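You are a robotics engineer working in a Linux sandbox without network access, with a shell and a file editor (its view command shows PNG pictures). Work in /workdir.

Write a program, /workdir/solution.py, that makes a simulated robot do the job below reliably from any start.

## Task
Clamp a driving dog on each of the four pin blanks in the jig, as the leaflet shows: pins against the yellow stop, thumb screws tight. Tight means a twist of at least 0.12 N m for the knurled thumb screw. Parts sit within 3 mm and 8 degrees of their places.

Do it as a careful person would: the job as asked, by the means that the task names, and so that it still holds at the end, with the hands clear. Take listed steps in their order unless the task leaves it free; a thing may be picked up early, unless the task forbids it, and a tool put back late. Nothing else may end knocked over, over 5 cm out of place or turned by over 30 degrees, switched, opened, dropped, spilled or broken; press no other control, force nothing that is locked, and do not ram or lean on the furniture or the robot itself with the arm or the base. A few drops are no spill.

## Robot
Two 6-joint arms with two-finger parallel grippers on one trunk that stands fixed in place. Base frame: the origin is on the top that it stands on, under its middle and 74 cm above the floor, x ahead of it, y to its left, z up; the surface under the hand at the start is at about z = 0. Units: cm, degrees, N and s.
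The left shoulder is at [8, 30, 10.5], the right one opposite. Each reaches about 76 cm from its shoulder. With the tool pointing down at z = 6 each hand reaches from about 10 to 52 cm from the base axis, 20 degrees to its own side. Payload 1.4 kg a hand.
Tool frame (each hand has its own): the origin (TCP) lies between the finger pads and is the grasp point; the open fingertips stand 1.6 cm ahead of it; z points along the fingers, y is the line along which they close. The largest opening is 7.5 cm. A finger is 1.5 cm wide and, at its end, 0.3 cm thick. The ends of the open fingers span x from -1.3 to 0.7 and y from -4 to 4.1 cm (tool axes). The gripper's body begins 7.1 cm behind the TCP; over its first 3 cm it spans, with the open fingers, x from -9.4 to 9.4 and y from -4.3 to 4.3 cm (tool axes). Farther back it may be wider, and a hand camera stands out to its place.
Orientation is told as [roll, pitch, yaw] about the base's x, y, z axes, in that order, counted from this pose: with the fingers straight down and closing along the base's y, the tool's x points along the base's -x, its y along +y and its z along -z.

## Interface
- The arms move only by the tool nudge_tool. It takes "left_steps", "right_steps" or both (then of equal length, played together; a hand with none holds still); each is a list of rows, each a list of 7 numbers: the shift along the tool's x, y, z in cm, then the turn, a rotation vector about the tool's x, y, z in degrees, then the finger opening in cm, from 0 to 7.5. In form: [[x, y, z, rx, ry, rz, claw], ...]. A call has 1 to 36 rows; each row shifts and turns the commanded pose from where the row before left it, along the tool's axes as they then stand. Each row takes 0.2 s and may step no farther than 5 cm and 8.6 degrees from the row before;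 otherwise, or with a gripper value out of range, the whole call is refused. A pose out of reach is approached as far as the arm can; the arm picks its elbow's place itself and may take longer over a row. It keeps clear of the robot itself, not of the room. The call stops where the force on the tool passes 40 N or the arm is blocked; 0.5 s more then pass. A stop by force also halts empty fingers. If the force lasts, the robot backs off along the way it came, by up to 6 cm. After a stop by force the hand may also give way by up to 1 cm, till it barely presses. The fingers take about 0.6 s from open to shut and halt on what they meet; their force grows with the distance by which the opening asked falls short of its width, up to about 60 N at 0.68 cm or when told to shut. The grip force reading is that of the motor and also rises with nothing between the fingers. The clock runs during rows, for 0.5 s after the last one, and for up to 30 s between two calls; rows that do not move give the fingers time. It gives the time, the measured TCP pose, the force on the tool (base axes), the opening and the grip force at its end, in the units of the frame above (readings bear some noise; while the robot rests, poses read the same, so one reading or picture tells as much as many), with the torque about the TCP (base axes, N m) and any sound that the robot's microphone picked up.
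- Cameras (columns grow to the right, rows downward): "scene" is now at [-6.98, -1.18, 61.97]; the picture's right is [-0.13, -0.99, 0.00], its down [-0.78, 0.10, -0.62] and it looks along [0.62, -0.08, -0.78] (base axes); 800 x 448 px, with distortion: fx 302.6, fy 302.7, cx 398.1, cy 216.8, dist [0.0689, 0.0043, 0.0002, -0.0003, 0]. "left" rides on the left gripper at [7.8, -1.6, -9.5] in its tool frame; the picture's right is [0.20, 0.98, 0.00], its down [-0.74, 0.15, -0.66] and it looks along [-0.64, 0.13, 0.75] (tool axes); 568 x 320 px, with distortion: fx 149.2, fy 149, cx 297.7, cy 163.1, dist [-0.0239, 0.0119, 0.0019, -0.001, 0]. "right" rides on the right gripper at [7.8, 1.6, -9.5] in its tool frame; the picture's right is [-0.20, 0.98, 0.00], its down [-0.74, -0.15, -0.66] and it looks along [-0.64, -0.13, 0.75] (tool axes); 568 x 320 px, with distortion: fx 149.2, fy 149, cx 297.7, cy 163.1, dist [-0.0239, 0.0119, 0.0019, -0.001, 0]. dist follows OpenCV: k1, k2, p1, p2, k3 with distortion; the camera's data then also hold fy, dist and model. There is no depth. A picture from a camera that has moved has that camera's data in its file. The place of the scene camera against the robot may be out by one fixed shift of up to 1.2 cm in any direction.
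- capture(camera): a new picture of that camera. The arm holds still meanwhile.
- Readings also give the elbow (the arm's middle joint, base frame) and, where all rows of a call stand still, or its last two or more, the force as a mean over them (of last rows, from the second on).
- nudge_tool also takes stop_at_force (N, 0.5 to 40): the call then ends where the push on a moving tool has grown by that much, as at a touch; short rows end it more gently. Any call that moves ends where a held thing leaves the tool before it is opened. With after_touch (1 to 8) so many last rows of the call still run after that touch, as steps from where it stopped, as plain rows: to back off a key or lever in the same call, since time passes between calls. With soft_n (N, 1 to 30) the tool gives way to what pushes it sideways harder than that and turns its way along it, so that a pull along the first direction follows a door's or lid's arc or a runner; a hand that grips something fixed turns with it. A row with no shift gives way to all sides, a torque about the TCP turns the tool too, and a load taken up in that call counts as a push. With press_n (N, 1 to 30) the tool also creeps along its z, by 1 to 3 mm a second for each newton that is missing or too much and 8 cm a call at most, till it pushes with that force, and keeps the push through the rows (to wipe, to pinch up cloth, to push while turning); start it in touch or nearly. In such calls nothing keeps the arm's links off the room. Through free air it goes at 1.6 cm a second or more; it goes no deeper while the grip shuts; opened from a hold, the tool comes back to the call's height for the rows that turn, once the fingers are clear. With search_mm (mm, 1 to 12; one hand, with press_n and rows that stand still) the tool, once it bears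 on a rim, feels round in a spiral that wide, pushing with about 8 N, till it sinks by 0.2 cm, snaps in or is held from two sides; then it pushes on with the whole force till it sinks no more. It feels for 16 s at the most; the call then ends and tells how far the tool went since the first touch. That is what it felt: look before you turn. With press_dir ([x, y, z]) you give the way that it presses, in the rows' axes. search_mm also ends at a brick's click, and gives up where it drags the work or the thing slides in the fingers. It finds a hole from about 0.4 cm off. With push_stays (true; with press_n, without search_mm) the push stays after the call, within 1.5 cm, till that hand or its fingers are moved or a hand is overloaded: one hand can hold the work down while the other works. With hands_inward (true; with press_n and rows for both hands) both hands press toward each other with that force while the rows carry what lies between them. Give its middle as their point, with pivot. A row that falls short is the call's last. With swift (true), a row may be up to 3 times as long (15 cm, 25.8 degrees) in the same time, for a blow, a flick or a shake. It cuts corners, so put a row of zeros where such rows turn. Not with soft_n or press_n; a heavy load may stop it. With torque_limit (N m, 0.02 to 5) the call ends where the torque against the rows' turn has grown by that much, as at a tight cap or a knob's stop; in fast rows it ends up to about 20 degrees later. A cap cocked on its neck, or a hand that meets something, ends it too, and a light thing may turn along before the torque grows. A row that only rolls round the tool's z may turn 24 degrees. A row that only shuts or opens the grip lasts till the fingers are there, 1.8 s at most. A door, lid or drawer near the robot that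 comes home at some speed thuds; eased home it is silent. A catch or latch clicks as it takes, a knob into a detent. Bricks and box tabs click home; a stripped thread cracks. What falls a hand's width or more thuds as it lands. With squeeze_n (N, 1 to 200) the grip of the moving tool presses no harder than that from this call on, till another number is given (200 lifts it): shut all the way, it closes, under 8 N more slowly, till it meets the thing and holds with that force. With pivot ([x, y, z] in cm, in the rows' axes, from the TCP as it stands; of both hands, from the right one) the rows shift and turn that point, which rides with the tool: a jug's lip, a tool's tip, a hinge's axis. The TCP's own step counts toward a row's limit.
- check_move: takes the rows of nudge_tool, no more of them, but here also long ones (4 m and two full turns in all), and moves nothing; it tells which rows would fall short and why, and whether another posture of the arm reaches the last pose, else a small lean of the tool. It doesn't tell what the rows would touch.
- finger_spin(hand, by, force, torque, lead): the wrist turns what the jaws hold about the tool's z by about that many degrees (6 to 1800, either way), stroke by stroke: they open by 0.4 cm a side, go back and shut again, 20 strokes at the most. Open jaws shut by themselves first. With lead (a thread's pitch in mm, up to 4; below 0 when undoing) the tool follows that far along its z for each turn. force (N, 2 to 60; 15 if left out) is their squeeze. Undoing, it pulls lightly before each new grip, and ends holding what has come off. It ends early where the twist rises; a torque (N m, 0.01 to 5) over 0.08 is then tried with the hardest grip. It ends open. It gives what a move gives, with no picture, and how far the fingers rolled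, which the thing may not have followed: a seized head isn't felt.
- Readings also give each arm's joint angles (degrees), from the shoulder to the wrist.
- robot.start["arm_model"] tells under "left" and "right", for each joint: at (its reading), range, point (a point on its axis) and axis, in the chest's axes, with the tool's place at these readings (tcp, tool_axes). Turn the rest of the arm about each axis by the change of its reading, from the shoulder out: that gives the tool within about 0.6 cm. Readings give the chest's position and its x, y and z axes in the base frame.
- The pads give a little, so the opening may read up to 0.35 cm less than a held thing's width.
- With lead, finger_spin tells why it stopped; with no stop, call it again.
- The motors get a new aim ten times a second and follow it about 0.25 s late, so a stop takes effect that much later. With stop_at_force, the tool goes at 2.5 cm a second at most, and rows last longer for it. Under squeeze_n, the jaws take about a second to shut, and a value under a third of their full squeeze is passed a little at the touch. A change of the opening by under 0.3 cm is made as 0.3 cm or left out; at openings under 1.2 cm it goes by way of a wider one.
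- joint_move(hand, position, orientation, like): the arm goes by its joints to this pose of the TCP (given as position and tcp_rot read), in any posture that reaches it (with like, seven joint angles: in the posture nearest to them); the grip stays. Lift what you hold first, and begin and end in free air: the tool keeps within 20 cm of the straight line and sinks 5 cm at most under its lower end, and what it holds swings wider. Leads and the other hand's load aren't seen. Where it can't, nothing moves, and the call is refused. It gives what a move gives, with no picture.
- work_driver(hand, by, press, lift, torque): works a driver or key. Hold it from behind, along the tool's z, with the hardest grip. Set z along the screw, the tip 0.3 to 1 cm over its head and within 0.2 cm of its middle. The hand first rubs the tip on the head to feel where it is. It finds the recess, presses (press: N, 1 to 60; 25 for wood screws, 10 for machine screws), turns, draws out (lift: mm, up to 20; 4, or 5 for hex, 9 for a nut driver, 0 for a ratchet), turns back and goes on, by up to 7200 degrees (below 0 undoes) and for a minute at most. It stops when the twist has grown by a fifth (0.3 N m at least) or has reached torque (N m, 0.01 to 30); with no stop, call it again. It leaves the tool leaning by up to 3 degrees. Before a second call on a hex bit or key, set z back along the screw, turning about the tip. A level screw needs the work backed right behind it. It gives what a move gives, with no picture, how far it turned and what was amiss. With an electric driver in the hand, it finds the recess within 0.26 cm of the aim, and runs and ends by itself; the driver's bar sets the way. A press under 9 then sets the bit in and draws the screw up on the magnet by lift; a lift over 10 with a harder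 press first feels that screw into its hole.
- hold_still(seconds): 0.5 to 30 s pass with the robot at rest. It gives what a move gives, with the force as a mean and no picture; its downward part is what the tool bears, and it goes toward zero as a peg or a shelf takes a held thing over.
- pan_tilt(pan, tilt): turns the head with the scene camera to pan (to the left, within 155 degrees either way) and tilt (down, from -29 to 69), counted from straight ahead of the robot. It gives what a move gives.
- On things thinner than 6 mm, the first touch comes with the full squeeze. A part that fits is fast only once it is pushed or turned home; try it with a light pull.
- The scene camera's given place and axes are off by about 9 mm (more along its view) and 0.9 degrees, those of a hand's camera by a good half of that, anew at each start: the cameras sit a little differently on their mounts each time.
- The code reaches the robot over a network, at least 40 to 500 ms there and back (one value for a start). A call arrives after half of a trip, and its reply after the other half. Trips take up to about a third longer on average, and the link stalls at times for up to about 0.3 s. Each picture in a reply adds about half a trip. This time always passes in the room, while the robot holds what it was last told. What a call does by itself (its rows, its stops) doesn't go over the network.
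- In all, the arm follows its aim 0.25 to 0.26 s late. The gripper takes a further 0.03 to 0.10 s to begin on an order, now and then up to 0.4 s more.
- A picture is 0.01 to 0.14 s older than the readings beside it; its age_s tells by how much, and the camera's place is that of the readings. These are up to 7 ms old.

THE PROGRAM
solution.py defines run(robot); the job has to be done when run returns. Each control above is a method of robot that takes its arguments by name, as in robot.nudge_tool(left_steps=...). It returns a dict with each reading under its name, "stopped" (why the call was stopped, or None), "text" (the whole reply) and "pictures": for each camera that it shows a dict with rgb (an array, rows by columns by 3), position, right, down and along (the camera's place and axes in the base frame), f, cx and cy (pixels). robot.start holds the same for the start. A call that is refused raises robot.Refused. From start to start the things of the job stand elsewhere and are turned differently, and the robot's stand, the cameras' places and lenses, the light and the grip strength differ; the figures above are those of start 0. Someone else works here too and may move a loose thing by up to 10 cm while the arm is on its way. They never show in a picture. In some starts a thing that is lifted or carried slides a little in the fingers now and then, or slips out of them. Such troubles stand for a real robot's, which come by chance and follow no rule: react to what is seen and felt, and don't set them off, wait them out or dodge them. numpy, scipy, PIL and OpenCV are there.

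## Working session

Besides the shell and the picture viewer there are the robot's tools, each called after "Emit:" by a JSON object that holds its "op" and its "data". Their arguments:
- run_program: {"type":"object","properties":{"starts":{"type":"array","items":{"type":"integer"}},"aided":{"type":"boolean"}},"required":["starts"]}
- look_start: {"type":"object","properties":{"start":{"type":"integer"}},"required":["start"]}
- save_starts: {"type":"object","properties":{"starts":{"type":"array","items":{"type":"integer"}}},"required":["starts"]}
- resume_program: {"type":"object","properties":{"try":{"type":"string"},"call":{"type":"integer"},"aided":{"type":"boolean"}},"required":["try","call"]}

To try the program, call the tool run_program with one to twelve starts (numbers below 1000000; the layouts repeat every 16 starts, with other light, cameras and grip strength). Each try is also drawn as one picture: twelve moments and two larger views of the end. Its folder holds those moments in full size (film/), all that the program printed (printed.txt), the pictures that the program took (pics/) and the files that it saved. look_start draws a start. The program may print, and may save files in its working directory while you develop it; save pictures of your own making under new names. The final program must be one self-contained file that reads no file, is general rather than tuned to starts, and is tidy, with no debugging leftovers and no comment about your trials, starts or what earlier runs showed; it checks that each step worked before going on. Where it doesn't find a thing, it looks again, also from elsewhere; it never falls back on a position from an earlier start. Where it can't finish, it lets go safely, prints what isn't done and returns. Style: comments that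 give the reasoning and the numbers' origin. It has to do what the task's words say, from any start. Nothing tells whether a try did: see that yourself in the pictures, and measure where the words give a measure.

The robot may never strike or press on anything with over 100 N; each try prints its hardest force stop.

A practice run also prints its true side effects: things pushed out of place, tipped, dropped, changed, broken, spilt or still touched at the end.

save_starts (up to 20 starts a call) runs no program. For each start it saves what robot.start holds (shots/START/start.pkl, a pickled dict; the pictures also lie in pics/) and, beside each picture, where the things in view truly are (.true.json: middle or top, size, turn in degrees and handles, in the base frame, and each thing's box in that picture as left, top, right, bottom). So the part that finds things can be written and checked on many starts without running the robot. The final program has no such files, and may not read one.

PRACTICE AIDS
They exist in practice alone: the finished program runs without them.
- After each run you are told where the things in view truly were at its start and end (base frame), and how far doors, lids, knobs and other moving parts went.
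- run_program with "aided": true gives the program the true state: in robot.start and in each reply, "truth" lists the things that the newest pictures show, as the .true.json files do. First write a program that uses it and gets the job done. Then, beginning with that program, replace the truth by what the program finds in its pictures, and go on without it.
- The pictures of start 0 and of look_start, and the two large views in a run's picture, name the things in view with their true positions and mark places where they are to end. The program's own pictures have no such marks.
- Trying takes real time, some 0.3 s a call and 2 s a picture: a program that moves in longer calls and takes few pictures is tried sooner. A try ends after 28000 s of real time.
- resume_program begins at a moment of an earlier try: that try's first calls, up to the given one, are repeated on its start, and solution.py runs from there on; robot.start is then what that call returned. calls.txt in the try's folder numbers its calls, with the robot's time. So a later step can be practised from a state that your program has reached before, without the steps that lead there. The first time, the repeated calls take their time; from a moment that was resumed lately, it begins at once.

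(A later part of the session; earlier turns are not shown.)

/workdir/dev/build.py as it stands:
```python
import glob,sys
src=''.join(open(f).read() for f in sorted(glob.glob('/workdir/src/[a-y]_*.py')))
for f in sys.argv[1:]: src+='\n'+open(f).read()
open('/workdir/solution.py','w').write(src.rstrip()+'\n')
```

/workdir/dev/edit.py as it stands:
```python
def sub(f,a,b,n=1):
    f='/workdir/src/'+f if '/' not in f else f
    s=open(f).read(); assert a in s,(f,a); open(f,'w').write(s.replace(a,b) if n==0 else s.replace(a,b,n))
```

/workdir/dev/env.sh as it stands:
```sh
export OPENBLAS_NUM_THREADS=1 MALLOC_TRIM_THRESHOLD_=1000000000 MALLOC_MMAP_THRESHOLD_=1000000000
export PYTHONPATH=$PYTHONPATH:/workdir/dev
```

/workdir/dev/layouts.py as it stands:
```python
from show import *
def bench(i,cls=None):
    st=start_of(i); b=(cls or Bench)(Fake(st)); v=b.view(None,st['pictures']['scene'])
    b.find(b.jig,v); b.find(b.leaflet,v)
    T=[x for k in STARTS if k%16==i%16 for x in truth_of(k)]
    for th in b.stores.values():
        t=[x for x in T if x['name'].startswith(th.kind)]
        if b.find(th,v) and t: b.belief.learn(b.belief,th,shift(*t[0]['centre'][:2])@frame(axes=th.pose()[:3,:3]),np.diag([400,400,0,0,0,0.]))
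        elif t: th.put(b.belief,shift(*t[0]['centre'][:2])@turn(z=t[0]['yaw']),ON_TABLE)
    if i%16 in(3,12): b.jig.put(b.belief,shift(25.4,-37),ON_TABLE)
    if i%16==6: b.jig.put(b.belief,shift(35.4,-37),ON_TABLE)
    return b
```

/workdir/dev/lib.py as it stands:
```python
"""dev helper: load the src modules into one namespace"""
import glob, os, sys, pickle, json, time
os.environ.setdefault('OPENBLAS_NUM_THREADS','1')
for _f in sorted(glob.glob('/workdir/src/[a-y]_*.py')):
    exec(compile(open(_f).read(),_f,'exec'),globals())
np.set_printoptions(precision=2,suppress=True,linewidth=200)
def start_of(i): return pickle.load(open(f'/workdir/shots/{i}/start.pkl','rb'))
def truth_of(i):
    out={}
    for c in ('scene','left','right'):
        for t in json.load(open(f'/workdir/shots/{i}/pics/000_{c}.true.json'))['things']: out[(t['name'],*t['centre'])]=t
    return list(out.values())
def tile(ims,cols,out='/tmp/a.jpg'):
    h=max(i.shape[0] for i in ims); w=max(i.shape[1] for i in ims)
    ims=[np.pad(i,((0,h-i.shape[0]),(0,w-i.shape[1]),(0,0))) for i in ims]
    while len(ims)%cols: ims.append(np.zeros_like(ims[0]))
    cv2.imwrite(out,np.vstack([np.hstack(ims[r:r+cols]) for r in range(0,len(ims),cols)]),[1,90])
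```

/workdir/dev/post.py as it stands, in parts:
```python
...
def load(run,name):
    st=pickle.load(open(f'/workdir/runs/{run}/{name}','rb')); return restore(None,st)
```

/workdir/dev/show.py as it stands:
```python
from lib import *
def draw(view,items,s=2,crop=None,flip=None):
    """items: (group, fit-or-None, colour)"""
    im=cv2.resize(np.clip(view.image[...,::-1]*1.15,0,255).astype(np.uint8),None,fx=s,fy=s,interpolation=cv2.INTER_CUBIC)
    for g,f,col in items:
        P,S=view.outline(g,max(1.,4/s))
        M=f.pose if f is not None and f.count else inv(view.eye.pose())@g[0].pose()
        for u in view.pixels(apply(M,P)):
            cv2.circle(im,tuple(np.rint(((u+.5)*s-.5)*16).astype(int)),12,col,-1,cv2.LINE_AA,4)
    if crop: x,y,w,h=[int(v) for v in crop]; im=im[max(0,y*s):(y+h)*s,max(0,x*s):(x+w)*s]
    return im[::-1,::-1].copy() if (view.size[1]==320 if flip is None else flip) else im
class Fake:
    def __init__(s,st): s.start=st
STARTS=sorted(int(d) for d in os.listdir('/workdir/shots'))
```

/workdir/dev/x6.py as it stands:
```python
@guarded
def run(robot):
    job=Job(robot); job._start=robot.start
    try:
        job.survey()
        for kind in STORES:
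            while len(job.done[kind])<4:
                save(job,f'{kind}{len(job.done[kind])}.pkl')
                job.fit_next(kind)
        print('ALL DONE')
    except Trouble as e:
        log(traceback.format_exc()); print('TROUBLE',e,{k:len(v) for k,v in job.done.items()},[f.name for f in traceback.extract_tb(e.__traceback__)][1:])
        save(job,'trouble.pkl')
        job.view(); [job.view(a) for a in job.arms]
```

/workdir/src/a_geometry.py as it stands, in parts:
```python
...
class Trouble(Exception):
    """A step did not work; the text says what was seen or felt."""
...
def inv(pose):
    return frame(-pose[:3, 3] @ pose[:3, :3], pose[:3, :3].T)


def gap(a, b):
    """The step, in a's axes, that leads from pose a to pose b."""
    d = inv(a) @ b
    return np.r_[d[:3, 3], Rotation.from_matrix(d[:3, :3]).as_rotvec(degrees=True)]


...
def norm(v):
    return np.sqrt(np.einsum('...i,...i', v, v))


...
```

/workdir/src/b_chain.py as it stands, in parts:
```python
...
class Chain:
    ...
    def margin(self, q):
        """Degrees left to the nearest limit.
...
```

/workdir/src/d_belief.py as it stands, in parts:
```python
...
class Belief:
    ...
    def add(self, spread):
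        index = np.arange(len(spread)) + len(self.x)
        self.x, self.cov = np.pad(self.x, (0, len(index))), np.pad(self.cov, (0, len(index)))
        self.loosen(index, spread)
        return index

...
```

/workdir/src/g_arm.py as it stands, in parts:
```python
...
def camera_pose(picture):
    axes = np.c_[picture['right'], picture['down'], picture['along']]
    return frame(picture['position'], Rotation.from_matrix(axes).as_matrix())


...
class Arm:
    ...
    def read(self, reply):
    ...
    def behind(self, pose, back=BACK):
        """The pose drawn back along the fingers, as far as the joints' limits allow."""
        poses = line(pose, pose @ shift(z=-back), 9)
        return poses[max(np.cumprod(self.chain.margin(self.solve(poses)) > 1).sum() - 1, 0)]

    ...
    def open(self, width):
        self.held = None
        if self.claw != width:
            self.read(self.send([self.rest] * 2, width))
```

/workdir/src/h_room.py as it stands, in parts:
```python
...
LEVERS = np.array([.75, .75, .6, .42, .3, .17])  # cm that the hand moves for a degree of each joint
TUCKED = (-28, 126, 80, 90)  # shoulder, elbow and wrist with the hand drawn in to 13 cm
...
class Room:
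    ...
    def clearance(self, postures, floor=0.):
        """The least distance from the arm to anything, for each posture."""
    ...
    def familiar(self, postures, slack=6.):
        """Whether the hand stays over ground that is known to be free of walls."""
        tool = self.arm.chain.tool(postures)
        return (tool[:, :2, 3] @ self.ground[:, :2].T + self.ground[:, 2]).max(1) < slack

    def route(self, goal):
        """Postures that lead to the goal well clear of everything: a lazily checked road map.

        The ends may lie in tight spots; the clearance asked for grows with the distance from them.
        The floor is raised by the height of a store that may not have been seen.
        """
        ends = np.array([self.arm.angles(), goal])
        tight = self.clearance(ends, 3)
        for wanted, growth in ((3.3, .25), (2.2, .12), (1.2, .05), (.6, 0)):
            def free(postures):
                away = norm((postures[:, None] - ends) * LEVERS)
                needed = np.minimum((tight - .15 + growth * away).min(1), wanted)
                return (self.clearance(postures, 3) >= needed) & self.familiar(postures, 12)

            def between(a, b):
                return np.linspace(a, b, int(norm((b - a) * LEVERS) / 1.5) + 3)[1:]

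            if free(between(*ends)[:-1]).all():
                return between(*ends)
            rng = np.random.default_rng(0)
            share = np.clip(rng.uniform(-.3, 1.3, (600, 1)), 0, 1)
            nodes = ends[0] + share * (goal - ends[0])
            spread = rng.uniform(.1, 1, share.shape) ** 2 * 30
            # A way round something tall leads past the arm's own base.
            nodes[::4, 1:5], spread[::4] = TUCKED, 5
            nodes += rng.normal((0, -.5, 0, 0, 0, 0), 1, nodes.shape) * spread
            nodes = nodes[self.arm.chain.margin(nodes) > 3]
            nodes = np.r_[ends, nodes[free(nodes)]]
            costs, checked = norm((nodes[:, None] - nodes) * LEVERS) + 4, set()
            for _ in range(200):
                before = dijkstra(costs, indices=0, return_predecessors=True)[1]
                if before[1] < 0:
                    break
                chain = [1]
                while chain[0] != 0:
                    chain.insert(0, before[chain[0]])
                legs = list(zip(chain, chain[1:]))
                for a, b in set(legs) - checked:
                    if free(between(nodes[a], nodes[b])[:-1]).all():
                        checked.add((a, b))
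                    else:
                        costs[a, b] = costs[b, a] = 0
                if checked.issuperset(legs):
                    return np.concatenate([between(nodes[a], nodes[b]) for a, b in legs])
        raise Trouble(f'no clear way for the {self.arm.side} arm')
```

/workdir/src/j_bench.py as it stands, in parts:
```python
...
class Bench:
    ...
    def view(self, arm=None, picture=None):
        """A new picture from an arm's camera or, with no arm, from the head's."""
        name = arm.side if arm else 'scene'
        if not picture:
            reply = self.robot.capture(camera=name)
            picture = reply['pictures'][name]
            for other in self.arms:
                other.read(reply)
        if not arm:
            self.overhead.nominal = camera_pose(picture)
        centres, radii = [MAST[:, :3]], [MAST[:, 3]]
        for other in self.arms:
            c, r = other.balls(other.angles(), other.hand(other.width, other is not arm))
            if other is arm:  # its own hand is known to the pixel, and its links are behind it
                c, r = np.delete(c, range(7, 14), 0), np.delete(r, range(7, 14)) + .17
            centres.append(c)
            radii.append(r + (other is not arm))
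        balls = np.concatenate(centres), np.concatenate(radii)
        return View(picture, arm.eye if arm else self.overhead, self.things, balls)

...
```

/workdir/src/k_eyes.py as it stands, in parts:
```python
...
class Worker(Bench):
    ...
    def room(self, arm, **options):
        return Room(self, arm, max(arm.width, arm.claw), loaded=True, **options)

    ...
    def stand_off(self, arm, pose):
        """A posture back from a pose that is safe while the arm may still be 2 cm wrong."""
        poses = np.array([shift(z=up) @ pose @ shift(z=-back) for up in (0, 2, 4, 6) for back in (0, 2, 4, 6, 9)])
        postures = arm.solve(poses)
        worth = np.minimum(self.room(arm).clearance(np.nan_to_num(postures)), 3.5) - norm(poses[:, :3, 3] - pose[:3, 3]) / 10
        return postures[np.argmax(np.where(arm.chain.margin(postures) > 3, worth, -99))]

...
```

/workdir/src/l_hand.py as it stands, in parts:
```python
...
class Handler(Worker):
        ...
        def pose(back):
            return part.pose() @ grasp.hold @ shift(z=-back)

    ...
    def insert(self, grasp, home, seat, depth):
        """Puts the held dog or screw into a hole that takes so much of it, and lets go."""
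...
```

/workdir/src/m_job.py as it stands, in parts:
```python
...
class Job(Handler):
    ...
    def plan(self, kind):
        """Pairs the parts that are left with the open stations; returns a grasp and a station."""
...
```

```bash
cd /workdir/dev; . ./env.sh; python - <<'E'
s=open('/workdir/src/h_room.py').read()
a=s.index('        for wanted, growth in')
s=s[:a]+'''        for wanted, growth in ((3.3, .25), (2.2, .12), (1.2, .05), (.6, 0)):
            def lack(postures):
                away = norm((postures[:, None] - ends) * LEVERS)
                needed = np.minimum((tight - .15 + growth * away).min(1), wanted)
                return np.where(self.familiar(postures, 12), needed - self.clearance(postures, 3), 1)

            way = between(*ends)
            if lack(way).max() > 0:
                way = shortest_way(np.r_[ends, self.waypoints(ends)], lack)
            if way is not None:
                return way
        raise Trouble(f'no clear way for the {self.arm.side} arm')

    def waypoints(self, ends):
        """Random postures about the straight way, mostly higher, and some with the hand drawn in."""
        rng = np.random.default_rng(0)
        share = np.clip(rng.uniform(-.3, 1.3, (600, 1)), 0, 1)
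        nodes = ends[0] + share * (ends[1] - ends[0])
        spread = rng.uniform(.1, 1, share.shape) ** 2 * np.full(6, 30)
        nodes[::4, 1:5], spread[::4] = TUCKED, (8, 5, 5, 5, 5, 35)
        nodes += rng.normal((0, -.5, 0, 0, 0, 0), 1, nodes.shape) * spread
        return nodes[self.arm.chain.margin(nodes) > 3]


def between(a, b):
    return np.linspace(a, b, int(norm((b - a) * LEVERS) / 1.5) + 3)[1:]


def shortest_way(nodes, lack):
    """The shortest way from the first posture to the second by way of the others, or None.

    lack tells how much clearance postures are short of. Legs are checked only once they are wanted.
    """
    nodes = np.r_[nodes[:2], nodes[2:][lack(nodes[2:]) <= 0]]
    lengths = norm((nodes[:, None] - nodes) * LEVERS) + 1e-6
    costs, checked = lengths + 4, set()
    for _ in range(150):
        before, chain = dijkstra(costs, indices=0, return_predecessors=True)[1], [1]
        while chain[0] > 0:
            chain.insert(0, before[chain[0]])
        if chain[0] < 0:
            break
        legs = {(a, b): between(nodes[a], nodes[b]) for a, b in zip(chain, chain[1:])}
        for leg in legs.keys() - checked:
            short = lack(legs[leg])
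            if short.max() <= 0:
                checked.add(leg)
                continue
            # Other legs that pass close to the same spot would fail there too.
            away = norm((nodes - legs[leg][short.argmax()]) * LEVERS)[:, None] ** 2
            along = np.clip((away - away.T) / (2 * lengths) + lengths / 2, 0, lengths)
            passing = away - along * ((away - away.T) / lengths + lengths - along)
            costs[passing < (1.6 * short.max()) ** 2] = costs[leg] = 0
        if checked.issuperset(legs) and all(costs[leg] for leg in legs):
            return np.concatenate(list(legs.values()))
    return None
'''
s=s.replace("        if checked.issuperset(legs) and all(costs[leg] for leg in legs):","        if checked.issuperset(legs):")
s=s.replace('''well clear of everything: a lazily checked road map.''','well clear of everything.')
open('/workdir/src/h_room.py','w').write(s)
E
cat > /tmp/t.py <<'E'
from layouts import *
j=bench(15,Job); a=j.arms[1]; a.width=a.claw=2.5
g,y=j.plan('dog'); goal=j.stand_off(a,a.behind(g.part.pose()@g.hold)); room=j.room(a)
SW=shortest_way
def shortest_way(n,l):
    t=time.time(); r=SW(n,l); print('try',r is not None,round(time.time()-t,1)); return r
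import lib; lib.shortest_way=shortest_way
w=room.route(goal); print(len(w),room.clearance(w,3).round(1),w[::8].round())
E
python /tmp/t.py
```

```text
try True 0.3
82 [4.  4.  4.  4.  4.  4.  4.  4.  4.  4.  4.  4.  3.9 3.7 3.6 3.7 3.8 3.7 3.6 4.  4.  4.  4.  4.  4.  4.  4.  4.  4.  4.  4.  4.  4.  4.  4.  4.  4.  4.  4.  4.  4.  4.  4.  4.  4.  4.  4.  4.  4.
 4.  4.  4.  4.  4.  4.  4.  4.  4.  4.  4.  4.  4.  4.  4.  4.  4.  4.  4.  4.  4.  4.  4.  4.  4.  4.  4.  4.  4.  4.  4.  4.  3.9] [[-18.  23.  74.  82.  90. -16.]
 [-21.  15.  71.  80.  91. -16.]
 [-12.   5.  67.  70.  90. -11.]
 [ -2.  -5.  64.  61.  88.  -7.]
 [  7. -15.  61.  51.  86.  -2.]
 [ 17. -23.  61.  45.  87.   5.]
 [ 28. -22.  73.  50.  93.  19.]
 [ 40. -21.  85.  55.  99.  33.]
 [ 51. -21.  97.  60. 106.  48.]
 [ 62. -20. 109.  65. 112.  62.]
 [ 73. -20. 121.  70. 119.  76.]]
```

```bash
cd /workdir; . dev/env.sh; python dev/build.py dev/dbg.py dev/x6.py; cp -r src /tmp/src_backup_1
```

```text
(no output)
```

Emit:
{"op": "run_program", "data": {"starts": [0,2,15,14,3,12,6,9,17]}}

```text
start 0: the program ran to its end; ended at 15 s after 4 calls; force stops 0; side effects: none; picture: runs/022_start0/film.png
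truly, at the start (base frame, cm): tailed driving dog middle [20.6, -3.4, 3.7], turned -176.0 degrees; plain pin blank middle [79.5, 10.1, 2.6], turned -148.0 degrees; tailed driving dog middle [14.2, -3.9, 3.7], turned -176.0 degrees; plain pin blank middle [76.0, 7.8, 2.6], turned -148.0 degrees; tailed driving dog middle [21.0, -9.8, 3.7], turned -176.0 degrees; plain pin blank middle [72.4, 5.6, 2.6], turned -148.0 degrees; tailed driving dog middle [14.6, -10.3, 3.7], turned -176.0 degrees; plain pin blank middle [68.9, 3.3, 2.6], turned -148.0 degrees; knurled thumb screw middle [27.3, 15.3, 1.8], turned 152.0 degrees; knurled thumb screw middle [22.7, 17.7, 1.8], turned 152.0 degrees; knurled thumb screw middle [24.9, 10.7, 1.8], turned 152.0 degrees; knurled thumb screw middle [20.3, 13.1, 1.8], turned 152.0 degrees; screw block middle [23.8, 14.2, 0.9], turned 152.0 degrees; leaflet middle [64.5, -29.4, 13.3], turned -159.0 degrees; dog block middle [17.6, -6.8, 1.4], turned -176.0 degrees; pin rest middle [74.2, 6.7, 1.4], turned -148.0 degrees
truly, at the end (base frame, cm): tailed driving dog middle [20.6, -3.4, 3.7], turned -176.0 degrees; plain pin blank middle [79.5, 10.1, 2.6], turned -148.0 degrees; tailed driving dog middle [14.2, -3.9, 3.7], turned -176.0 degrees; plain pin blank middle [76.0, 7.8, 2.6], turned -148.0 degrees; tailed driving dog middle [21.0, -9.8, 3.7], turned -176.0 degrees; plain pin blank middle [72.4, 5.6, 2.6], turned -148.0 degrees; tailed driving dog middle [14.6, -10.3, 3.7], turned -176.0 degrees; plain pin blank middle [68.9, 3.3, 2.6], turned -148.0 degrees; knurled thumb screw middle [27.3, 15.3, 1.8], turned 152.0 degrees; knurled thumb screw middle [22.7, 17.7, 1.8], turned 152.0 degrees; knurled thumb screw middle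 [24.9, 10.7, 1.8], turned 152.0 degrees; knurled thumb screw middle [20.3, 13.1, 1.8], turned 152.0 degrees; dog block middle [17.6, -6.8, 1.4], turned -176.0 degrees; screw block middle [23.8, 14.2, 0.9], turned 152.0 degrees
, in g
    r=f(self,*a,**k)
  File "solution.py", line 1270, in view
    other.read(reply)
    ~~~~~~~~~~^^^^^^^
  File "solution.py", line 1810, in g
    r=f(self,*a,**k)
  File "solution.py", line 830, in read
    axes = Rotation.from_euler('xyz', reply[self.side + '_tcp_rot'], degrees=True).as_matrix()
                                      ~~~~~^^^^^^^^^^^^^^^^^^^^^^^^
KeyError: 'left_tcp_rot'

calls 4 views 3 real 24 cpu 8

start 2: the program ran to its end; ended at 16 s after 4 calls; force stops 0; side effects: none; picture: runs/022_start2/film.png
truly, at the start (base frame, cm): tailed driving dog middle [16.3, -5.4, 3.7], turned -170.0 degrees; plain pin blank middle [79.9, 6.8, 2.6], turned -149.0 degrees; tailed driving dog middle [10.0, -6.5, 3.7], turned -170.0 degrees; plain pin blank middle [76.3, 4.6, 2.6], turned -149.0 degrees; tailed driving dog middle [17.3, -11.7, 3.7], turned -170.0 degrees; plain pin blank middle [72.7, 2.4, 2.6], turned -149.0 degrees; tailed driving dog middle [11.0, -12.8, 3.7], turned -170.0 degrees; plain pin blank middle [69.2, 0.2, 2.6], turned -149.0 degrees; knurled thumb screw middle [31.7, 19.3, 1.8], turned -163.0 degrees; knurled thumb screw middle [26.7, 17.7, 1.8], turned -163.0 degrees; knurled thumb screw middle [33.2, 14.3, 1.8], turned -163.0 degrees; knurled thumb screw middle [28.3, 12.8, 1.8], turned -163.0 degrees; screw block middle [30.0, 16.0, 0.9], turned -163.0 degrees; dog block middle [13.6, -9.1, 1.4], turned -170.0 degrees; pin rest middle [74.5, 3.5, 1.4], turned -149.0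 degrees
truly, at the end (base frame, cm): tailed driving dog middle [16.3, -5.4, 3.7], turned -170.0 degrees; plain pin blank middle [79.9, 6.8, 2.6], turned -149.0 degrees; tailed driving dog middle [10.0, -6.5, 3.7], turned -170.0 degrees; plain pin blank middle [76.3, 4.6, 2.6], turned -149.0 degrees; tailed driving dog middle [17.3, -11.7, 3.7], turned -170.0 degrees; plain pin blank middle [72.7, 2.4, 2.6], turned -149.0 degrees; tailed driving dog middle [11.0, -12.8, 3.7], turned -170.0 degrees; plain pin blank middle [69.2, 0.2, 2.6], turned -149.0 degrees; knurled thumb screw middle [31.7, 19.3, 1.8], turned -163.0 degrees; knurled thumb screw middle [26.7, 17.7, 1.8], turned -163.0 degrees; knurled thumb screw middle [33.2, 14.3, 1.8], turned -163.0 degrees; knurled thumb screw middle [28.3, 12.8, 1.8], turned -163.0 degrees; dog block middle [13.6, -9.1, 1.4], turned -170.0 degrees; screw block middle [30.0, 16.0, 0.9], turned -163.0 degrees
, in g
    r=f(self,*a,**k)
  File "solution.py", line 1270, in view
    other.read(reply)
    ~~~~~~~~~~^^^^^^^
  File "solution.py", line 1810, in g
    r=f(self,*a,**k)
  File "solution.py", line 830, in read
    axes = Rotation.from_euler('xyz', reply[self.side + '_tcp_rot'], degrees=True).as_matrix()
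                                      ~~~~~^^^^^^^^^^^^^^^^^^^^^^^^
KeyError: 'left_tcp_rot'

calls 4 views 3 real 24 cpu 9

start 15: the program ran to its end; ended at 19 s after 5 calls; force stops 0; side effects: none; picture: runs/022_start15/film.png
truly, at the start (base frame, cm): tailed driving dog middle [20.2, -5.9, 3.7], turned 175.0 degrees; plain pin blank middle [81.1, 12.4, 2.6], turned 169.0 degrees; tailed driving dog middle [13.9, -5.3, 3.7], turned 175.0 degrees; plain pin blank middle [77.0, 13.2, 2.6], turned 169.0 degrees; tailed driving dog middle [19.7, -12.3, 3.7], turned 175.0 degrees; plain pin blank middle [72.9, 14.0, 2.6], turned 169.0 degrees; tailed driving dog middle [13.3, -11.7, 3.7], turned 175.0 degrees; plain pin blank middle [68.7, 14.7, 2.6], turned 169.0 degrees; knurled thumb screw middle [24.4, 19.1, 1.8], turned -172.0 degrees; knurled thumb screw middle [19.3, 18.4, 1.8], turned -172.0 degrees; knurled thumb screw middle [25.2, 13.9, 1.8], turned -172.0 degrees; knurled thumb screw middle [20.0, 13.2, 1.8], turned -172.0 degrees; screw block middle [22.2, 16.2, 0.9], turned -172.0 degrees; leaflet middle [54.4, -23.5, 13.3], turned -174.0 degrees; dog block middle [16.8, -8.8, 1.4], turned 175.0 degrees; pin rest middle [74.9, 13.6, 1.4], turned 169.0 degrees
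truly, at the end (base frame, cm): tailed driving dog middle [20.2, -5.9, 3.7], turned 175.0 degrees; plain pin blank middle [81.1, 12.4, 2.6], turned 169.0 degrees; tailed driving dog middle [13.9, -5.3, 3.7], turned 175.0 degrees; plain pin blank middle [77.0, 13.2, 2.6], turned 169.0 degrees; tailed driving dog middle [19.7, -12.3, 3.7], turned 175.0 degrees; plain pin blank middle [72.9, 14.0, 2.6], turned 169.0 degrees; tailed driving dog middle [13.3, -11.7, 3.7], turned 175.0 degrees; plain pin blank middle [68.7, 14.7, 2.6], turned 169.0 degrees; knurled thumb screw middle [24.4, 19.1, 1.8], turned -172.0 degrees; knurled thumb screw middle [19.3, 18.4, 1.8], turned -172.0 degrees; knurled thumb screw middle [25.2, 13.9, 1.8], turned -172.0 degrees; knurled thumb screw middle [20.0, 13.2, 1.8], turned -172.0 degrees; dog block middle [16.8, -8.8, 1.4], turned 175.0 degrees; screw block middle [22.2, 16.2, 0.9], turned -172.0 degrees; leaflet middle [54.4, -23.5, 13.3], turned -174.0 degrees
, in g
    r=f(self,*a,**k)
  File "solution.py", line 1270, in view
    other.read(reply)
    ~~~~~~~~~~^^^^^^^
  File "solution.py", line 1810, in g
    r=f(self,*a,**k)
  File "solution.py", line 830, in read
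    axes = Rotation.from_euler('xyz', reply[self.side + '_tcp_rot'], degrees=True).as_matrix()
                                      ~~~~~^^^^^^^^^^^^^^^^^^^^^^^^
KeyError: 'left_tcp_rot'

calls 5 views 3 real 28 cpu 8

start 14: the program ran to its end; ended at 8 s after 2 calls; force stops 0; side effects: none; picture: runs/022_start14/film.png
truly, at the start (base frame, cm): tailed driving dog middle [15.6, -6.2, 3.7], turned -166.0 degrees; plain pin blank middle [79.7, 13.2, 2.6], turned -161.0 degrees; tailed driving dog middle [9.4, -7.8, 3.7], turned -166.0 degrees; plain pin blank middle [75.7, 11.8, 2.6], turned -161.0 degrees; tailed driving dog middle [17.1, -12.4, 3.7], turned -166.0 degrees; plain pin blank middle [71.8, 10.4, 2.6], turned -161.0 degrees; tailed driving dog middle [10.9, -14.0, 3.7], turned -166.0 degrees; plain pin blank middle [67.8, 9.0, 2.6], turned -161.0 degrees; knurled thumb screw middle [25.1, 17.9, 1.8], turned -180.0 degrees; knurled thumb screw middle [19.9, 17.9, 1.8], turned -180.0 degrees; knurled thumb screw middle [25.1, 12.7, 1.8], turned -180.0 degrees; knurled thumb screw middle [19.9, 12.7, 1.8], turned -180.0 degrees; screw block middle [22.5, 15.3, 0.9], turned -180.0 degrees; dog block middle [13.3, -10.1, 1.4], turned -166.0 degrees; pin rest middle [73.8, 11.1, 1.4], turned -161.0 degrees
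truly, at the end (base frame, cm): tailed driving dog middle [15.6, -6.2, 3.7], turned -166.0 degrees; plain pin blank middle [79.7, 13.2, 2.6], turned -161.0 degrees; plain pin blank middle [75.7, 11.8, 2.6], turned -161.0 degrees; tailed driving dog middle [17.1, -12.4, 3.7], turned -166.0 degrees; plain pin blank middle [71.8, 10.4, 2.6], turned -161.0 degrees; plain pin blank middle [67.8, 9.0, 2.6], turned -161.0 degrees; knurled thumb screw middle [25.1, 17.9, 1.8], turned -180.0 degrees; knurled thumb screw middle [19.9, 17.9, 1.8], turned -180.0 degrees; knurled thumb screw middle [25.1, 12.7, 1.8], turned -180.0 degrees; knurled thumb screw middle [19.9, 12.7, 1.8], turned -180.0 degrees; screw block middle [22.5, 15.3, 0.9], turned -180.0 degrees; dog block middle [13.3, -10.1, 1.4], turned -166.0 degrees; pin rest middle [73.8, 11.1, 1.4], turned -161.0 degrees
, in g
    r=f(self,*a,**k)
  File "solution.py", line 1270, in view
    other.read(reply)
    ~~~~~~~~~~^^^^^^^
  File "solution.py", line 1810, in g
    r=f(self,*a,**k)
  File "solution.py", line 830, in read
    axes = Rotation.from_euler('xyz', reply[self.side + '_tcp_rot'], degrees=True).as_matrix()
                                      ~~~~~^^^^^^^^^^^^^^^^^^^^^^^^
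KeyError: 'left_tcp_rot'

calls 2 views 3 real 18 cpu 7

start 3: the program ran to its end; ended at 13 s after 3 calls; force stops 0; side effects: none; picture: runs/022_start3/film.png
truly, at the start (base frame, cm): tailed driving dog middle [23.4, -60.8, 3.7], turned -73.0 degrees; plain pin blank middle [22.0, -0.7, 2.6], turned -97.0 degrees; tailed driving dog middle [25.3, -66.9, 3.7], turned -73.0 degrees; plain pin blank middle [21.4, -4.8, 2.6], turned -97.0 degrees; tailed driving dog middle [29.5, -58.9, 3.7], turned -73.0 degrees; plain pin blank middle [20.9, -9.0, 2.6], turned -97.0 degrees; tailed driving dog middle [31.4, -65.0, 3.7], turned -73.0 degrees; plain pin blank middle [20.4, -13.2, 2.6], turned -97.0 degrees; knurled thumb screw middle [2.2, -53.4, 1.8], turned -99.0 degrees; knurled thumb screw middle [1.4, -58.5, 1.8], turned -99.0 degrees; knurled thumb screw middle [7.3, -54.2, 1.8], turned -99.0 degrees; knurled thumb screw middle [6.5, -59.3, 1.8], turned -99.0 degrees; leaflet middle [49.2, -47.6, 13.3], turned -92.0 degrees; brown crate middle [57.0, 15.5, 5.2], turned -87.0 degrees; pin rest middle [21.2, -6.9, 1.4], turned -97.0 degrees; dog block middle [27.4, -62.9, 1.4], turned -73.0 degrees
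truly, at the end (base frame, cm): tailed driving dog middle [23.4, -60.8, 3.7], turned -73.0 degrees; plain pin blank middle [22.0, -0.7, 2.6], turned -97.0 degrees; tailed driving dog middle [25.3, -66.9, 3.7], turned -73.0 degrees; plain pin blank middle [21.4, -4.8, 2.6], turned -97.0 degrees; tailed driving dog middle [29.5, -58.9, 3.7], turned -73.0 degrees; plain pin blank middle [20.9, -9.0, 2.6], turned -97.0 degrees; tailed driving dog middle [31.4, -65.0, 3.7], turned -73.0 degrees; plain pin blank middle [20.4, -13.2, 2.6], turned -97.0 degrees; knurled thumb screw middle [2.2, -53.4, 1.8], turned -99.0 degrees; knurled thumb screw middle [1.4, -58.5, 1.8], turned -99.0 degrees; knurled thumb screw middle [7.3, -54.2, 1.8], turned -99.0 degrees; knurled thumb screw middle [6.5, -59.3, 1.8], turned -99.0 degrees; dog block middle [27.4, -62.9, 1.4], turned -73.0 degrees; screw block middle [4.4, -56.4, 0.9], turned -99.0 degrees; brown crate middle [57.0, 15.5, 5.2], turned -87.0 degrees; leaflet middle [49.2, -47.6, 13.3], turned -92.0 degrees
, in g
    r=f(self,*a,**k)
  File "solution.py", line 1270, in view
    other.read(reply)
    ~~~~~~~~~~^^^^^^^
  File "solution.py", line 1810, in g
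    r=f(self,*a,**k)
  File "solution.py", line 830, in read
    axes = Rotation.from_euler('xyz', reply[self.side + '_tcp_rot'], degrees=True).as_matrix()
                                      ~~~~~^^^^^^^^^^^^^^^^^^^^^^^^
KeyError: 'left_tcp_rot'

calls 3 views 3 real 21 cpu 8

start 12: the program ran to its end; ended at 9 s after 1 calls; force stops 0; side effects: none; picture: runs/022_start12/film.png
truly, at the start (base frame, cm): tailed driving dog middle [24.8, -59.3, 3.7], turned -102.0 degrees; plain pin blank middle [21.7, -0.7, 2.6], turned -102.0 degrees; tailed driving dog middle [23.5, -65.5, 3.7], turned -102.0 degrees; plain pin blank middle [20.8, -4.8, 2.6], turned -102.0 degrees; tailed driving dog middle [31.1, -60.6, 3.7], turned -102.0 degrees; plain pin blank middle [19.9, -8.9, 2.6], turned -102.0 degrees; tailed driving dog middle [29.8, -66.9, 3.7], turned -102.0 degrees; plain pin blank middle [19.0, -13.0, 2.6], turned -102.0 degrees; knurled thumb screw middle [7.5, -56.6, 1.8], turned -89.0 degrees; knurled thumb screw middle [7.5, -61.8, 1.8], turned -89.0 degrees; knurled thumb screw middle [12.7, -56.6, 1.8], turned -89.0 degrees; knurled thumb screw middle [12.7, -61.8, 1.8], turned -89.0 degrees; screw block middle [10.1, -59.2, 0.9], turned -89.0 degrees; dog block middle [27.3, -63.1, 1.4], turned -102.0 degrees; brown crate middle [57.0, 15.5, 5.2], turned -87.0 degrees; pin rest middle [20.4, -6.9, 1.4], turned -102.0 degrees
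truly, at the end (base frame, cm): tailed driving dog middle [24.8, -59.3, 3.7], turned -102.0 degrees; plain pin blank middle [21.7, -0.7, 2.6], turned -102.0 degrees; tailed driving dog middle [23.5, -65.5, 3.7], turned -102.0 degrees; plain pin blank middle [20.8, -4.8, 2.6], turned -102.0 degrees; tailed driving dog middle [31.1, -60.6, 3.7], turned -102.0 degrees; plain pin blank middle [19.9, -8.9, 2.6], turned -102.0 degrees; tailed driving dog middle [29.8, -66.9, 3.7], turned -102.0 degrees; plain pin blank middle [19.0, -13.0, 2.6], turned -102.0 degrees; knurled thumb screw middle [7.5, -56.6, 1.8], turned -89.0 degrees; knurled thumb screw middle [7.5, -61.8, 1.8], turned -89.0 degrees; knurled thumb screw middle [12.7, -56.6, 1.8], turned -89.0 degrees; knurled thumb screw middle [12.7, -61.8, 1.8], turned -89.0 degrees; screw block middle [10.1, -59.2, 0.9], turned -89.0 degrees; dog block middle [27.3, -63.1, 1.4], turned -102.0 degrees; brown crate middle [57.0, 15.5, 5.2], turned -87.0 degrees; pin rest middle [20.4, -6.9, 1.4], turned -102.0 degrees
, in g
    r=f(self,*a,**k)
  File "solution.py", line 1270, in view
    other.read(reply)
    ~~~~~~~~~~^^^^^^^
  File "solution.py", line 1810, in g
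    r=f(self,*a,**k)
  File "solution.py", line 830, in read
    axes = Rotation.from_euler('xyz', reply[self.side + '_tcp_rot'], degrees=True).as_matrix()
                                      ~~~~~^^^^^^^^^^^^^^^^^^^^^^^^
KeyError: 'left_tcp_rot'

calls 1 views 3 real 15 cpu 10

start 6: the program ran to its end; ended at 5 s after 1 calls; force stops 0; side effects: none; picture: runs/022_start6/film.png
truly, at the start (base frame, cm): tailed driving dog middle [35.5, -58.8, 3.7], turned -89.0 degrees; plain pin blank middle [36.9, -3.7, 2.6], turned -115.0 degrees; tailed driving dog middle [35.6, -65.2, 3.7], turned -89.0 degrees; plain pin blank middle [35.1, -7.5, 2.6], turned -115.0 degrees; tailed driving dog middle [41.9, -58.7, 3.7], turned -89.0 degrees; plain pin blank middle [33.3, -11.3, 2.6], turned -115.0 degrees; tailed driving dog middle [42.0, -65.1, 3.7], turned -89.0 degrees; plain pin blank middle [31.6, -15.1, 2.6], turned -115.0 degrees; knurled thumb screw middle [22.6, -59.5, 1.8], turned -77.0 degrees; knurled thumb screw middle [23.7, -64.6, 1.8], turned -77.0 degrees; knurled thumb screw middle [27.6, -58.4, 1.8], turned -77.0 degrees; knurled thumb screw middle [28.8, -63.4, 1.8], turned -77.0 degrees; leaflet middle [57.2, -32.0, 13.3], turned -87.0 degrees; pin rest middle [34.2, -9.4, 1.4], turned -115.0 degrees; brown crate middle [67.0, 15.5, 5.2], turned -87.0 degrees; dog block middle [38.8, -62.0, 1.4], turned -89.0 degrees
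truly, at the end (base frame, cm): tailed driving dog middle [35.5, -58.8, 3.7], turned -89.0 degrees; plain pin blank middle [36.9, -3.7, 2.6], turned -115.0 degrees; tailed driving dog middle [35.6, -65.2, 3.7], turned -89.0 degrees; plain pin blank middle [35.1, -7.5, 2.6], turned -115.0 degrees; tailed driving dog middle [41.9, -58.7, 3.7], turned -89.0 degrees; plain pin blank middle [33.3, -11.3, 2.6], turned -115.0 degrees; tailed driving dog middle [42.0, -65.1, 3.7], turned -89.0 degrees; plain pin blank middle [31.6, -15.1, 2.6], turned -115.0 degrees; knurled thumb screw middle [22.6, -59.5, 1.8], turned -77.0 degrees; knurled thumb screw middle [23.7, -64.6, 1.8], turned -77.0 degrees; knurled thumb screw middle [27.6, -58.4, 1.8], turned -77.0 degrees; knurled thumb screw middle [28.8, -63.4, 1.8], turned -77.0 degrees; leaflet middle [57.2, -32.0, 13.3], turned -87.0 degrees; pin rest middle [34.2, -9.4, 1.4], turned -115.0 degrees; brown crate middle [67.0, 15.5, 5.2], turned -87.0 degrees; dog block middle [38.8, -62.0, 1.4], turned -89.0 degrees
, in g
    r=f(self,*a,**k)
  File "solution.py", line 1270, in view
    other.read(reply)
    ~~~~~~~~~~^^^^^^^
  File "solution.py", line 1810, in g
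    r=f(self,*a,**k)
  File "solution.py", line 830, in read
    axes = Rotation.from_euler('xyz', reply[self.side + '_tcp_rot'], degrees=True).as_matrix()
                                      ~~~~~^^^^^^^^^^^^^^^^^^^^^^^^
KeyError: 'left_tcp_rot'

calls 1 views 3 real 17 cpu 6

start 9: the program ran to its end; ended at 14 s after 3 calls; force stops 0; side effects: none; picture: runs/022_start9/film.png
truly, at the start (base frame, cm): tailed driving dog middle [35.2, -38.6, 3.7], turned -102.0 degrees; plain pin blank middle [31.8, 28.4, 2.6], turned -118.0 degrees; tailed driving dog middle [33.9, -44.9, 3.7], turned -102.0 degrees; plain pin blank middle [29.8, 24.7, 2.6], turned -118.0 degrees; tailed driving dog middle [41.5, -40.0, 3.7], turned -102.0 degrees; plain pin blank middle [27.8, 21.0, 2.6], turned -118.0 degrees; tailed driving dog middle [40.2, -46.2, 3.7], turned -102.0 degrees; plain pin blank middle [25.8, 17.3, 2.6], turned -118.0 degrees; knurled thumb screw middle [22.3, -37.4, 1.8], turned -111.0 degrees; knurled thumb screw middle [20.4, -42.3, 1.8], turned -111.0 degrees; knurled thumb screw middle [27.1, -39.3, 1.8], turned -111.0 degrees; knurled thumb screw middle [25.3, -44.2, 1.8], turned -111.0 degrees; pin rest middle [28.8, 22.8, 1.4], turned -118.0 degrees; screw block middle [23.8, -40.8, 0.9], turned -111.0 degrees; dog block middle [37.7, -42.4, 1.4], turned -102.0 degrees; brown crate middle [67.0, 35.5, 5.2], turned -87.0 degrees
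truly, at the end (base frame, cm): tailed driving dog middle [35.2, -38.6, 3.7], turned -102.0 degrees; plain pin blank middle [31.8, 28.4, 2.6], turned -118.0 degrees; tailed driving dog middle [33.9, -44.9, 3.7], turned -102.0 degrees; plain pin blank middle [29.8, 24.7, 2.6], turned -118.0 degrees; tailed driving dog middle [41.5, -40.0, 3.7], turned -102.0 degrees; plain pin blank middle [27.8, 21.0, 2.6], turned -118.0 degrees; tailed driving dog middle [40.2, -46.2, 3.7], turned -102.0 degrees; plain pin blank middle [25.8, 17.3, 2.6], turned -118.0 degrees; knurled thumb screw middle [22.3, -37.4, 1.8], turned -111.0 degrees; knurled thumb screw middle [20.4, -42.3, 1.8], turned -111.0 degrees; knurled thumb screw middle [27.1, -39.3, 1.8], turned -111.0 degrees; knurled thumb screw middle [25.3, -44.2, 1.8], turned -111.0 degrees; dog block middle [37.7, -42.4, 1.4], turned -102.0 degrees; pin rest middle [28.8, 22.8, 1.4], turned -118.0 degrees; screw block middle [23.8, -40.8, 0.9], turned -111.0 degrees; brown crate middle [67.0, 35.5, 5.2], turned -87.0 degrees
, in g
    r=f(self,*a,**k)
  File "solution.py", line 1270, in view
    other.read(reply)
    ~~~~~~~~~~^^^^^^^
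  File "solution.py", line 1810, in g
    r=f(self,*a,**k)
  File "solution.py", line 830, in read
    axes = Rotation.from_euler('xyz', reply[self.side + '_tcp_rot'], degrees=True).as_matrix()
                                      ~~~~~^^^^^^^^^^^^^^^^^^^^^^^^
KeyError: 'left_tcp_rot'

calls 3 views 3 real 22 cpu 8

start 17: the program ran to its end; ended at 14 s after 3 calls; force stops 0; side effects: none; picture: runs/022_start17/film.png
truly, at the start (base frame, cm): tailed driving dog middle [34.8, -43.9, 3.7], turned -92.0 degrees; plain pin blank middle [27.8, 26.2, 2.6], turned -83.0 degrees; tailed driving dog middle [34.5, -50.3, 3.7], turned -92.0 degrees; plain pin blank middle [28.3, 22.0, 2.6], turned -83.0 degrees; tailed driving dog middle [41.2, -44.2, 3.7], turned -92.0 degrees; plain pin blank middle [28.8, 17.9, 2.6], turned -83.0 degrees; tailed driving dog middle [40.9, -50.6, 3.7], turned -92.0 degrees; plain pin blank middle [29.3, 13.7, 2.6], turned -83.0 degrees; knurled thumb screw middle [23.0, -39.0, 1.8], turned -92.0 degrees; knurled thumb screw middle [22.8, -44.2, 1.8], turned -92.0 degrees; knurled thumb screw middle [28.2, -39.2, 1.8], turned -92.0 degrees; knurled thumb screw middle [28.0, -44.4, 1.8], turned -92.0 degrees; pin rest middle [28.6, 19.9, 1.4], turned -83.0 degrees; screw block middle [25.5, -41.7, 0.9], turned -92.0 degrees; dog block middle [37.8, -47.3, 1.4], turned -92.0 degrees; brown crate middle [67.0, 35.5, 5.2], turned -87.0 degrees
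truly, at the end (base frame, cm): tailed driving dog middle [34.8, -43.9, 3.7], turned -92.0 degrees; plain pin blank middle [27.8, 26.2, 2.6], turned -83.0 degrees; tailed driving dog middle [34.5, -50.3, 3.7], turned -92.0 degrees; plain pin blank middle [28.3, 22.0, 2.6], turned -83.0 degrees; tailed driving dog middle [41.2, -44.2, 3.7], turned -92.0 degrees; plain pin blank middle [28.8, 17.9, 2.6], turned -83.0 degrees; tailed driving dog middle [40.9, -50.6, 3.7], turned -92.0 degrees; plain pin blank middle [29.3, 13.7, 2.6], turned -83.0 degrees; knurled thumb screw middle [23.0, -39.0, 1.8], turned -92.0 degrees; knurled thumb screw middle [22.8, -44.2, 1.8], turned -92.0 degrees; knurled thumb screw middle [28.2, -39.2, 1.8], turned -92.0 degrees; knurled thumb screw middle [28.0, -44.4, 1.8], turned -92.0 degrees; dog block middle [37.8, -47.3, 1.4], turned -92.0 degrees; screw block middle [25.5, -41.7, 0.9], turned -92.0 degrees; pin rest middle [28.6, 19.9, 1.4], turned -83.0 degrees; brown crate middle [67.0, 35.5, 5.2], turned -87.0 degrees
, in g
    r=f(self,*a,**k)
  File "solution.py", line 1270, in view
    other.read(reply)
    ~~~~~~~~~~^^^^^^^
  File "solution.py", line 1810, in g
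    r=f(self,*a,**k)
  File "solution.py", line 830, in read
    axes = Rotation.from_euler('xyz', reply[self.side + '_tcp_rot'], degrees=True).as_matrix()
                                      ~~~~~^^^^^^^^^^^^^^^^^^^^^^^^
KeyError: 'left_tcp_rot'

calls 3 views 3 real 25 cpu 9
```

```bash
cd /workdir; . dev/env.sh; cat > /tmp/t.py <<'E'
from lib import *
for run in ('17','10'):
    R=pickle.load(open(f'/workdir/runs/020_start{run}/rec.pkl','rb'))
    st=pickle.load(open(f'/workdir/runs/020_start{run}/trouble.pkl','rb'))['start']
    for side in ('left','right'):
        seq=[r for r in R if r[0] in('send','read') and r[1]==side]; d=[]
        for k in range(2,len(seq)-1):
            if seq[k][0]=='send' and len(seq[k][2])==2 and seq[k-2][0]=='send' and np.allclose(seq[k][2][0],seq[k-2][2][-1]) and len(seq[k-2][2])>2 and not seq[k-1][4]: d.append(gap(seq[k-1][3],seq[k+1][3]))
        print(run,side,len(d),np.array(d)[:4].round(2).tolist())
        T=[r[3] for r in R if r[0]=='read' and r[1]==side]; mount=inv(T[0])@camera_pose(st['pictures'][side])
        print('  mount',mount[:3,3].round(3))
        M=[]
        for f in sorted(glob.glob(f'/workdir/runs/020_start{run}/pics/*{side}.json'))[1:]:
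            C=camera_pose(json.load(open(f))); M.append(min((gap(t,C@inv(mount)) for t in T),key=lambda g:norm(g[:3])+norm(g[3:])/5))
        print('  mean',np.mean(M,0),'sd',np.std(M,0))
E
python /tmp/t.py
```

```text
17 left 0 []
  mount [ 7.77 -1.64 -9.56]
  mean [-0.02  0.02 -0.01  0.04 -0.02  0.03] sd [0.01 0.02 0.01 0.04 0.04 0.02]
17 right 0 []
  mount [ 7.72  1.56 -9.51]
  mean [ 0.05  0.03  0.01 -0.04 -0.08  0.05] sd [0.04 0.05 0.02 0.06 0.05 0.08]
10 left 0 []
  mount [ 7.79 -1.61 -9.54]
  mean [-0.01 -0.01  0.    0.01  0.06 -0.01] sd [0.02 0.02 0.03 0.04 0.03 0.03]
10 right 0 []
  mount [ 7.74  1.64 -9.48]
  mean [ 0.02 -0.03 -0.01  0.   -0.05  0.04] sd [0.03 0.04 0.02 0.08 0.05 0.05]
```

```bash
cd /workdir/dev; . ./env.sh; python - <<'E'
from edit import sub
sub('j_bench.py',"""        if not picture:
            reply = self.robot.capture(camera=name)
            picture = reply['pictures'][name]
            for other in self.arms:
                other.read(reply)
""","""        picture = picture or self.robot.capture(camera=name)['pictures'][name]
""")
E
cd ..; python dev/build.py dev/dbg.py dev/x6.py
```

```text
(no output)
```

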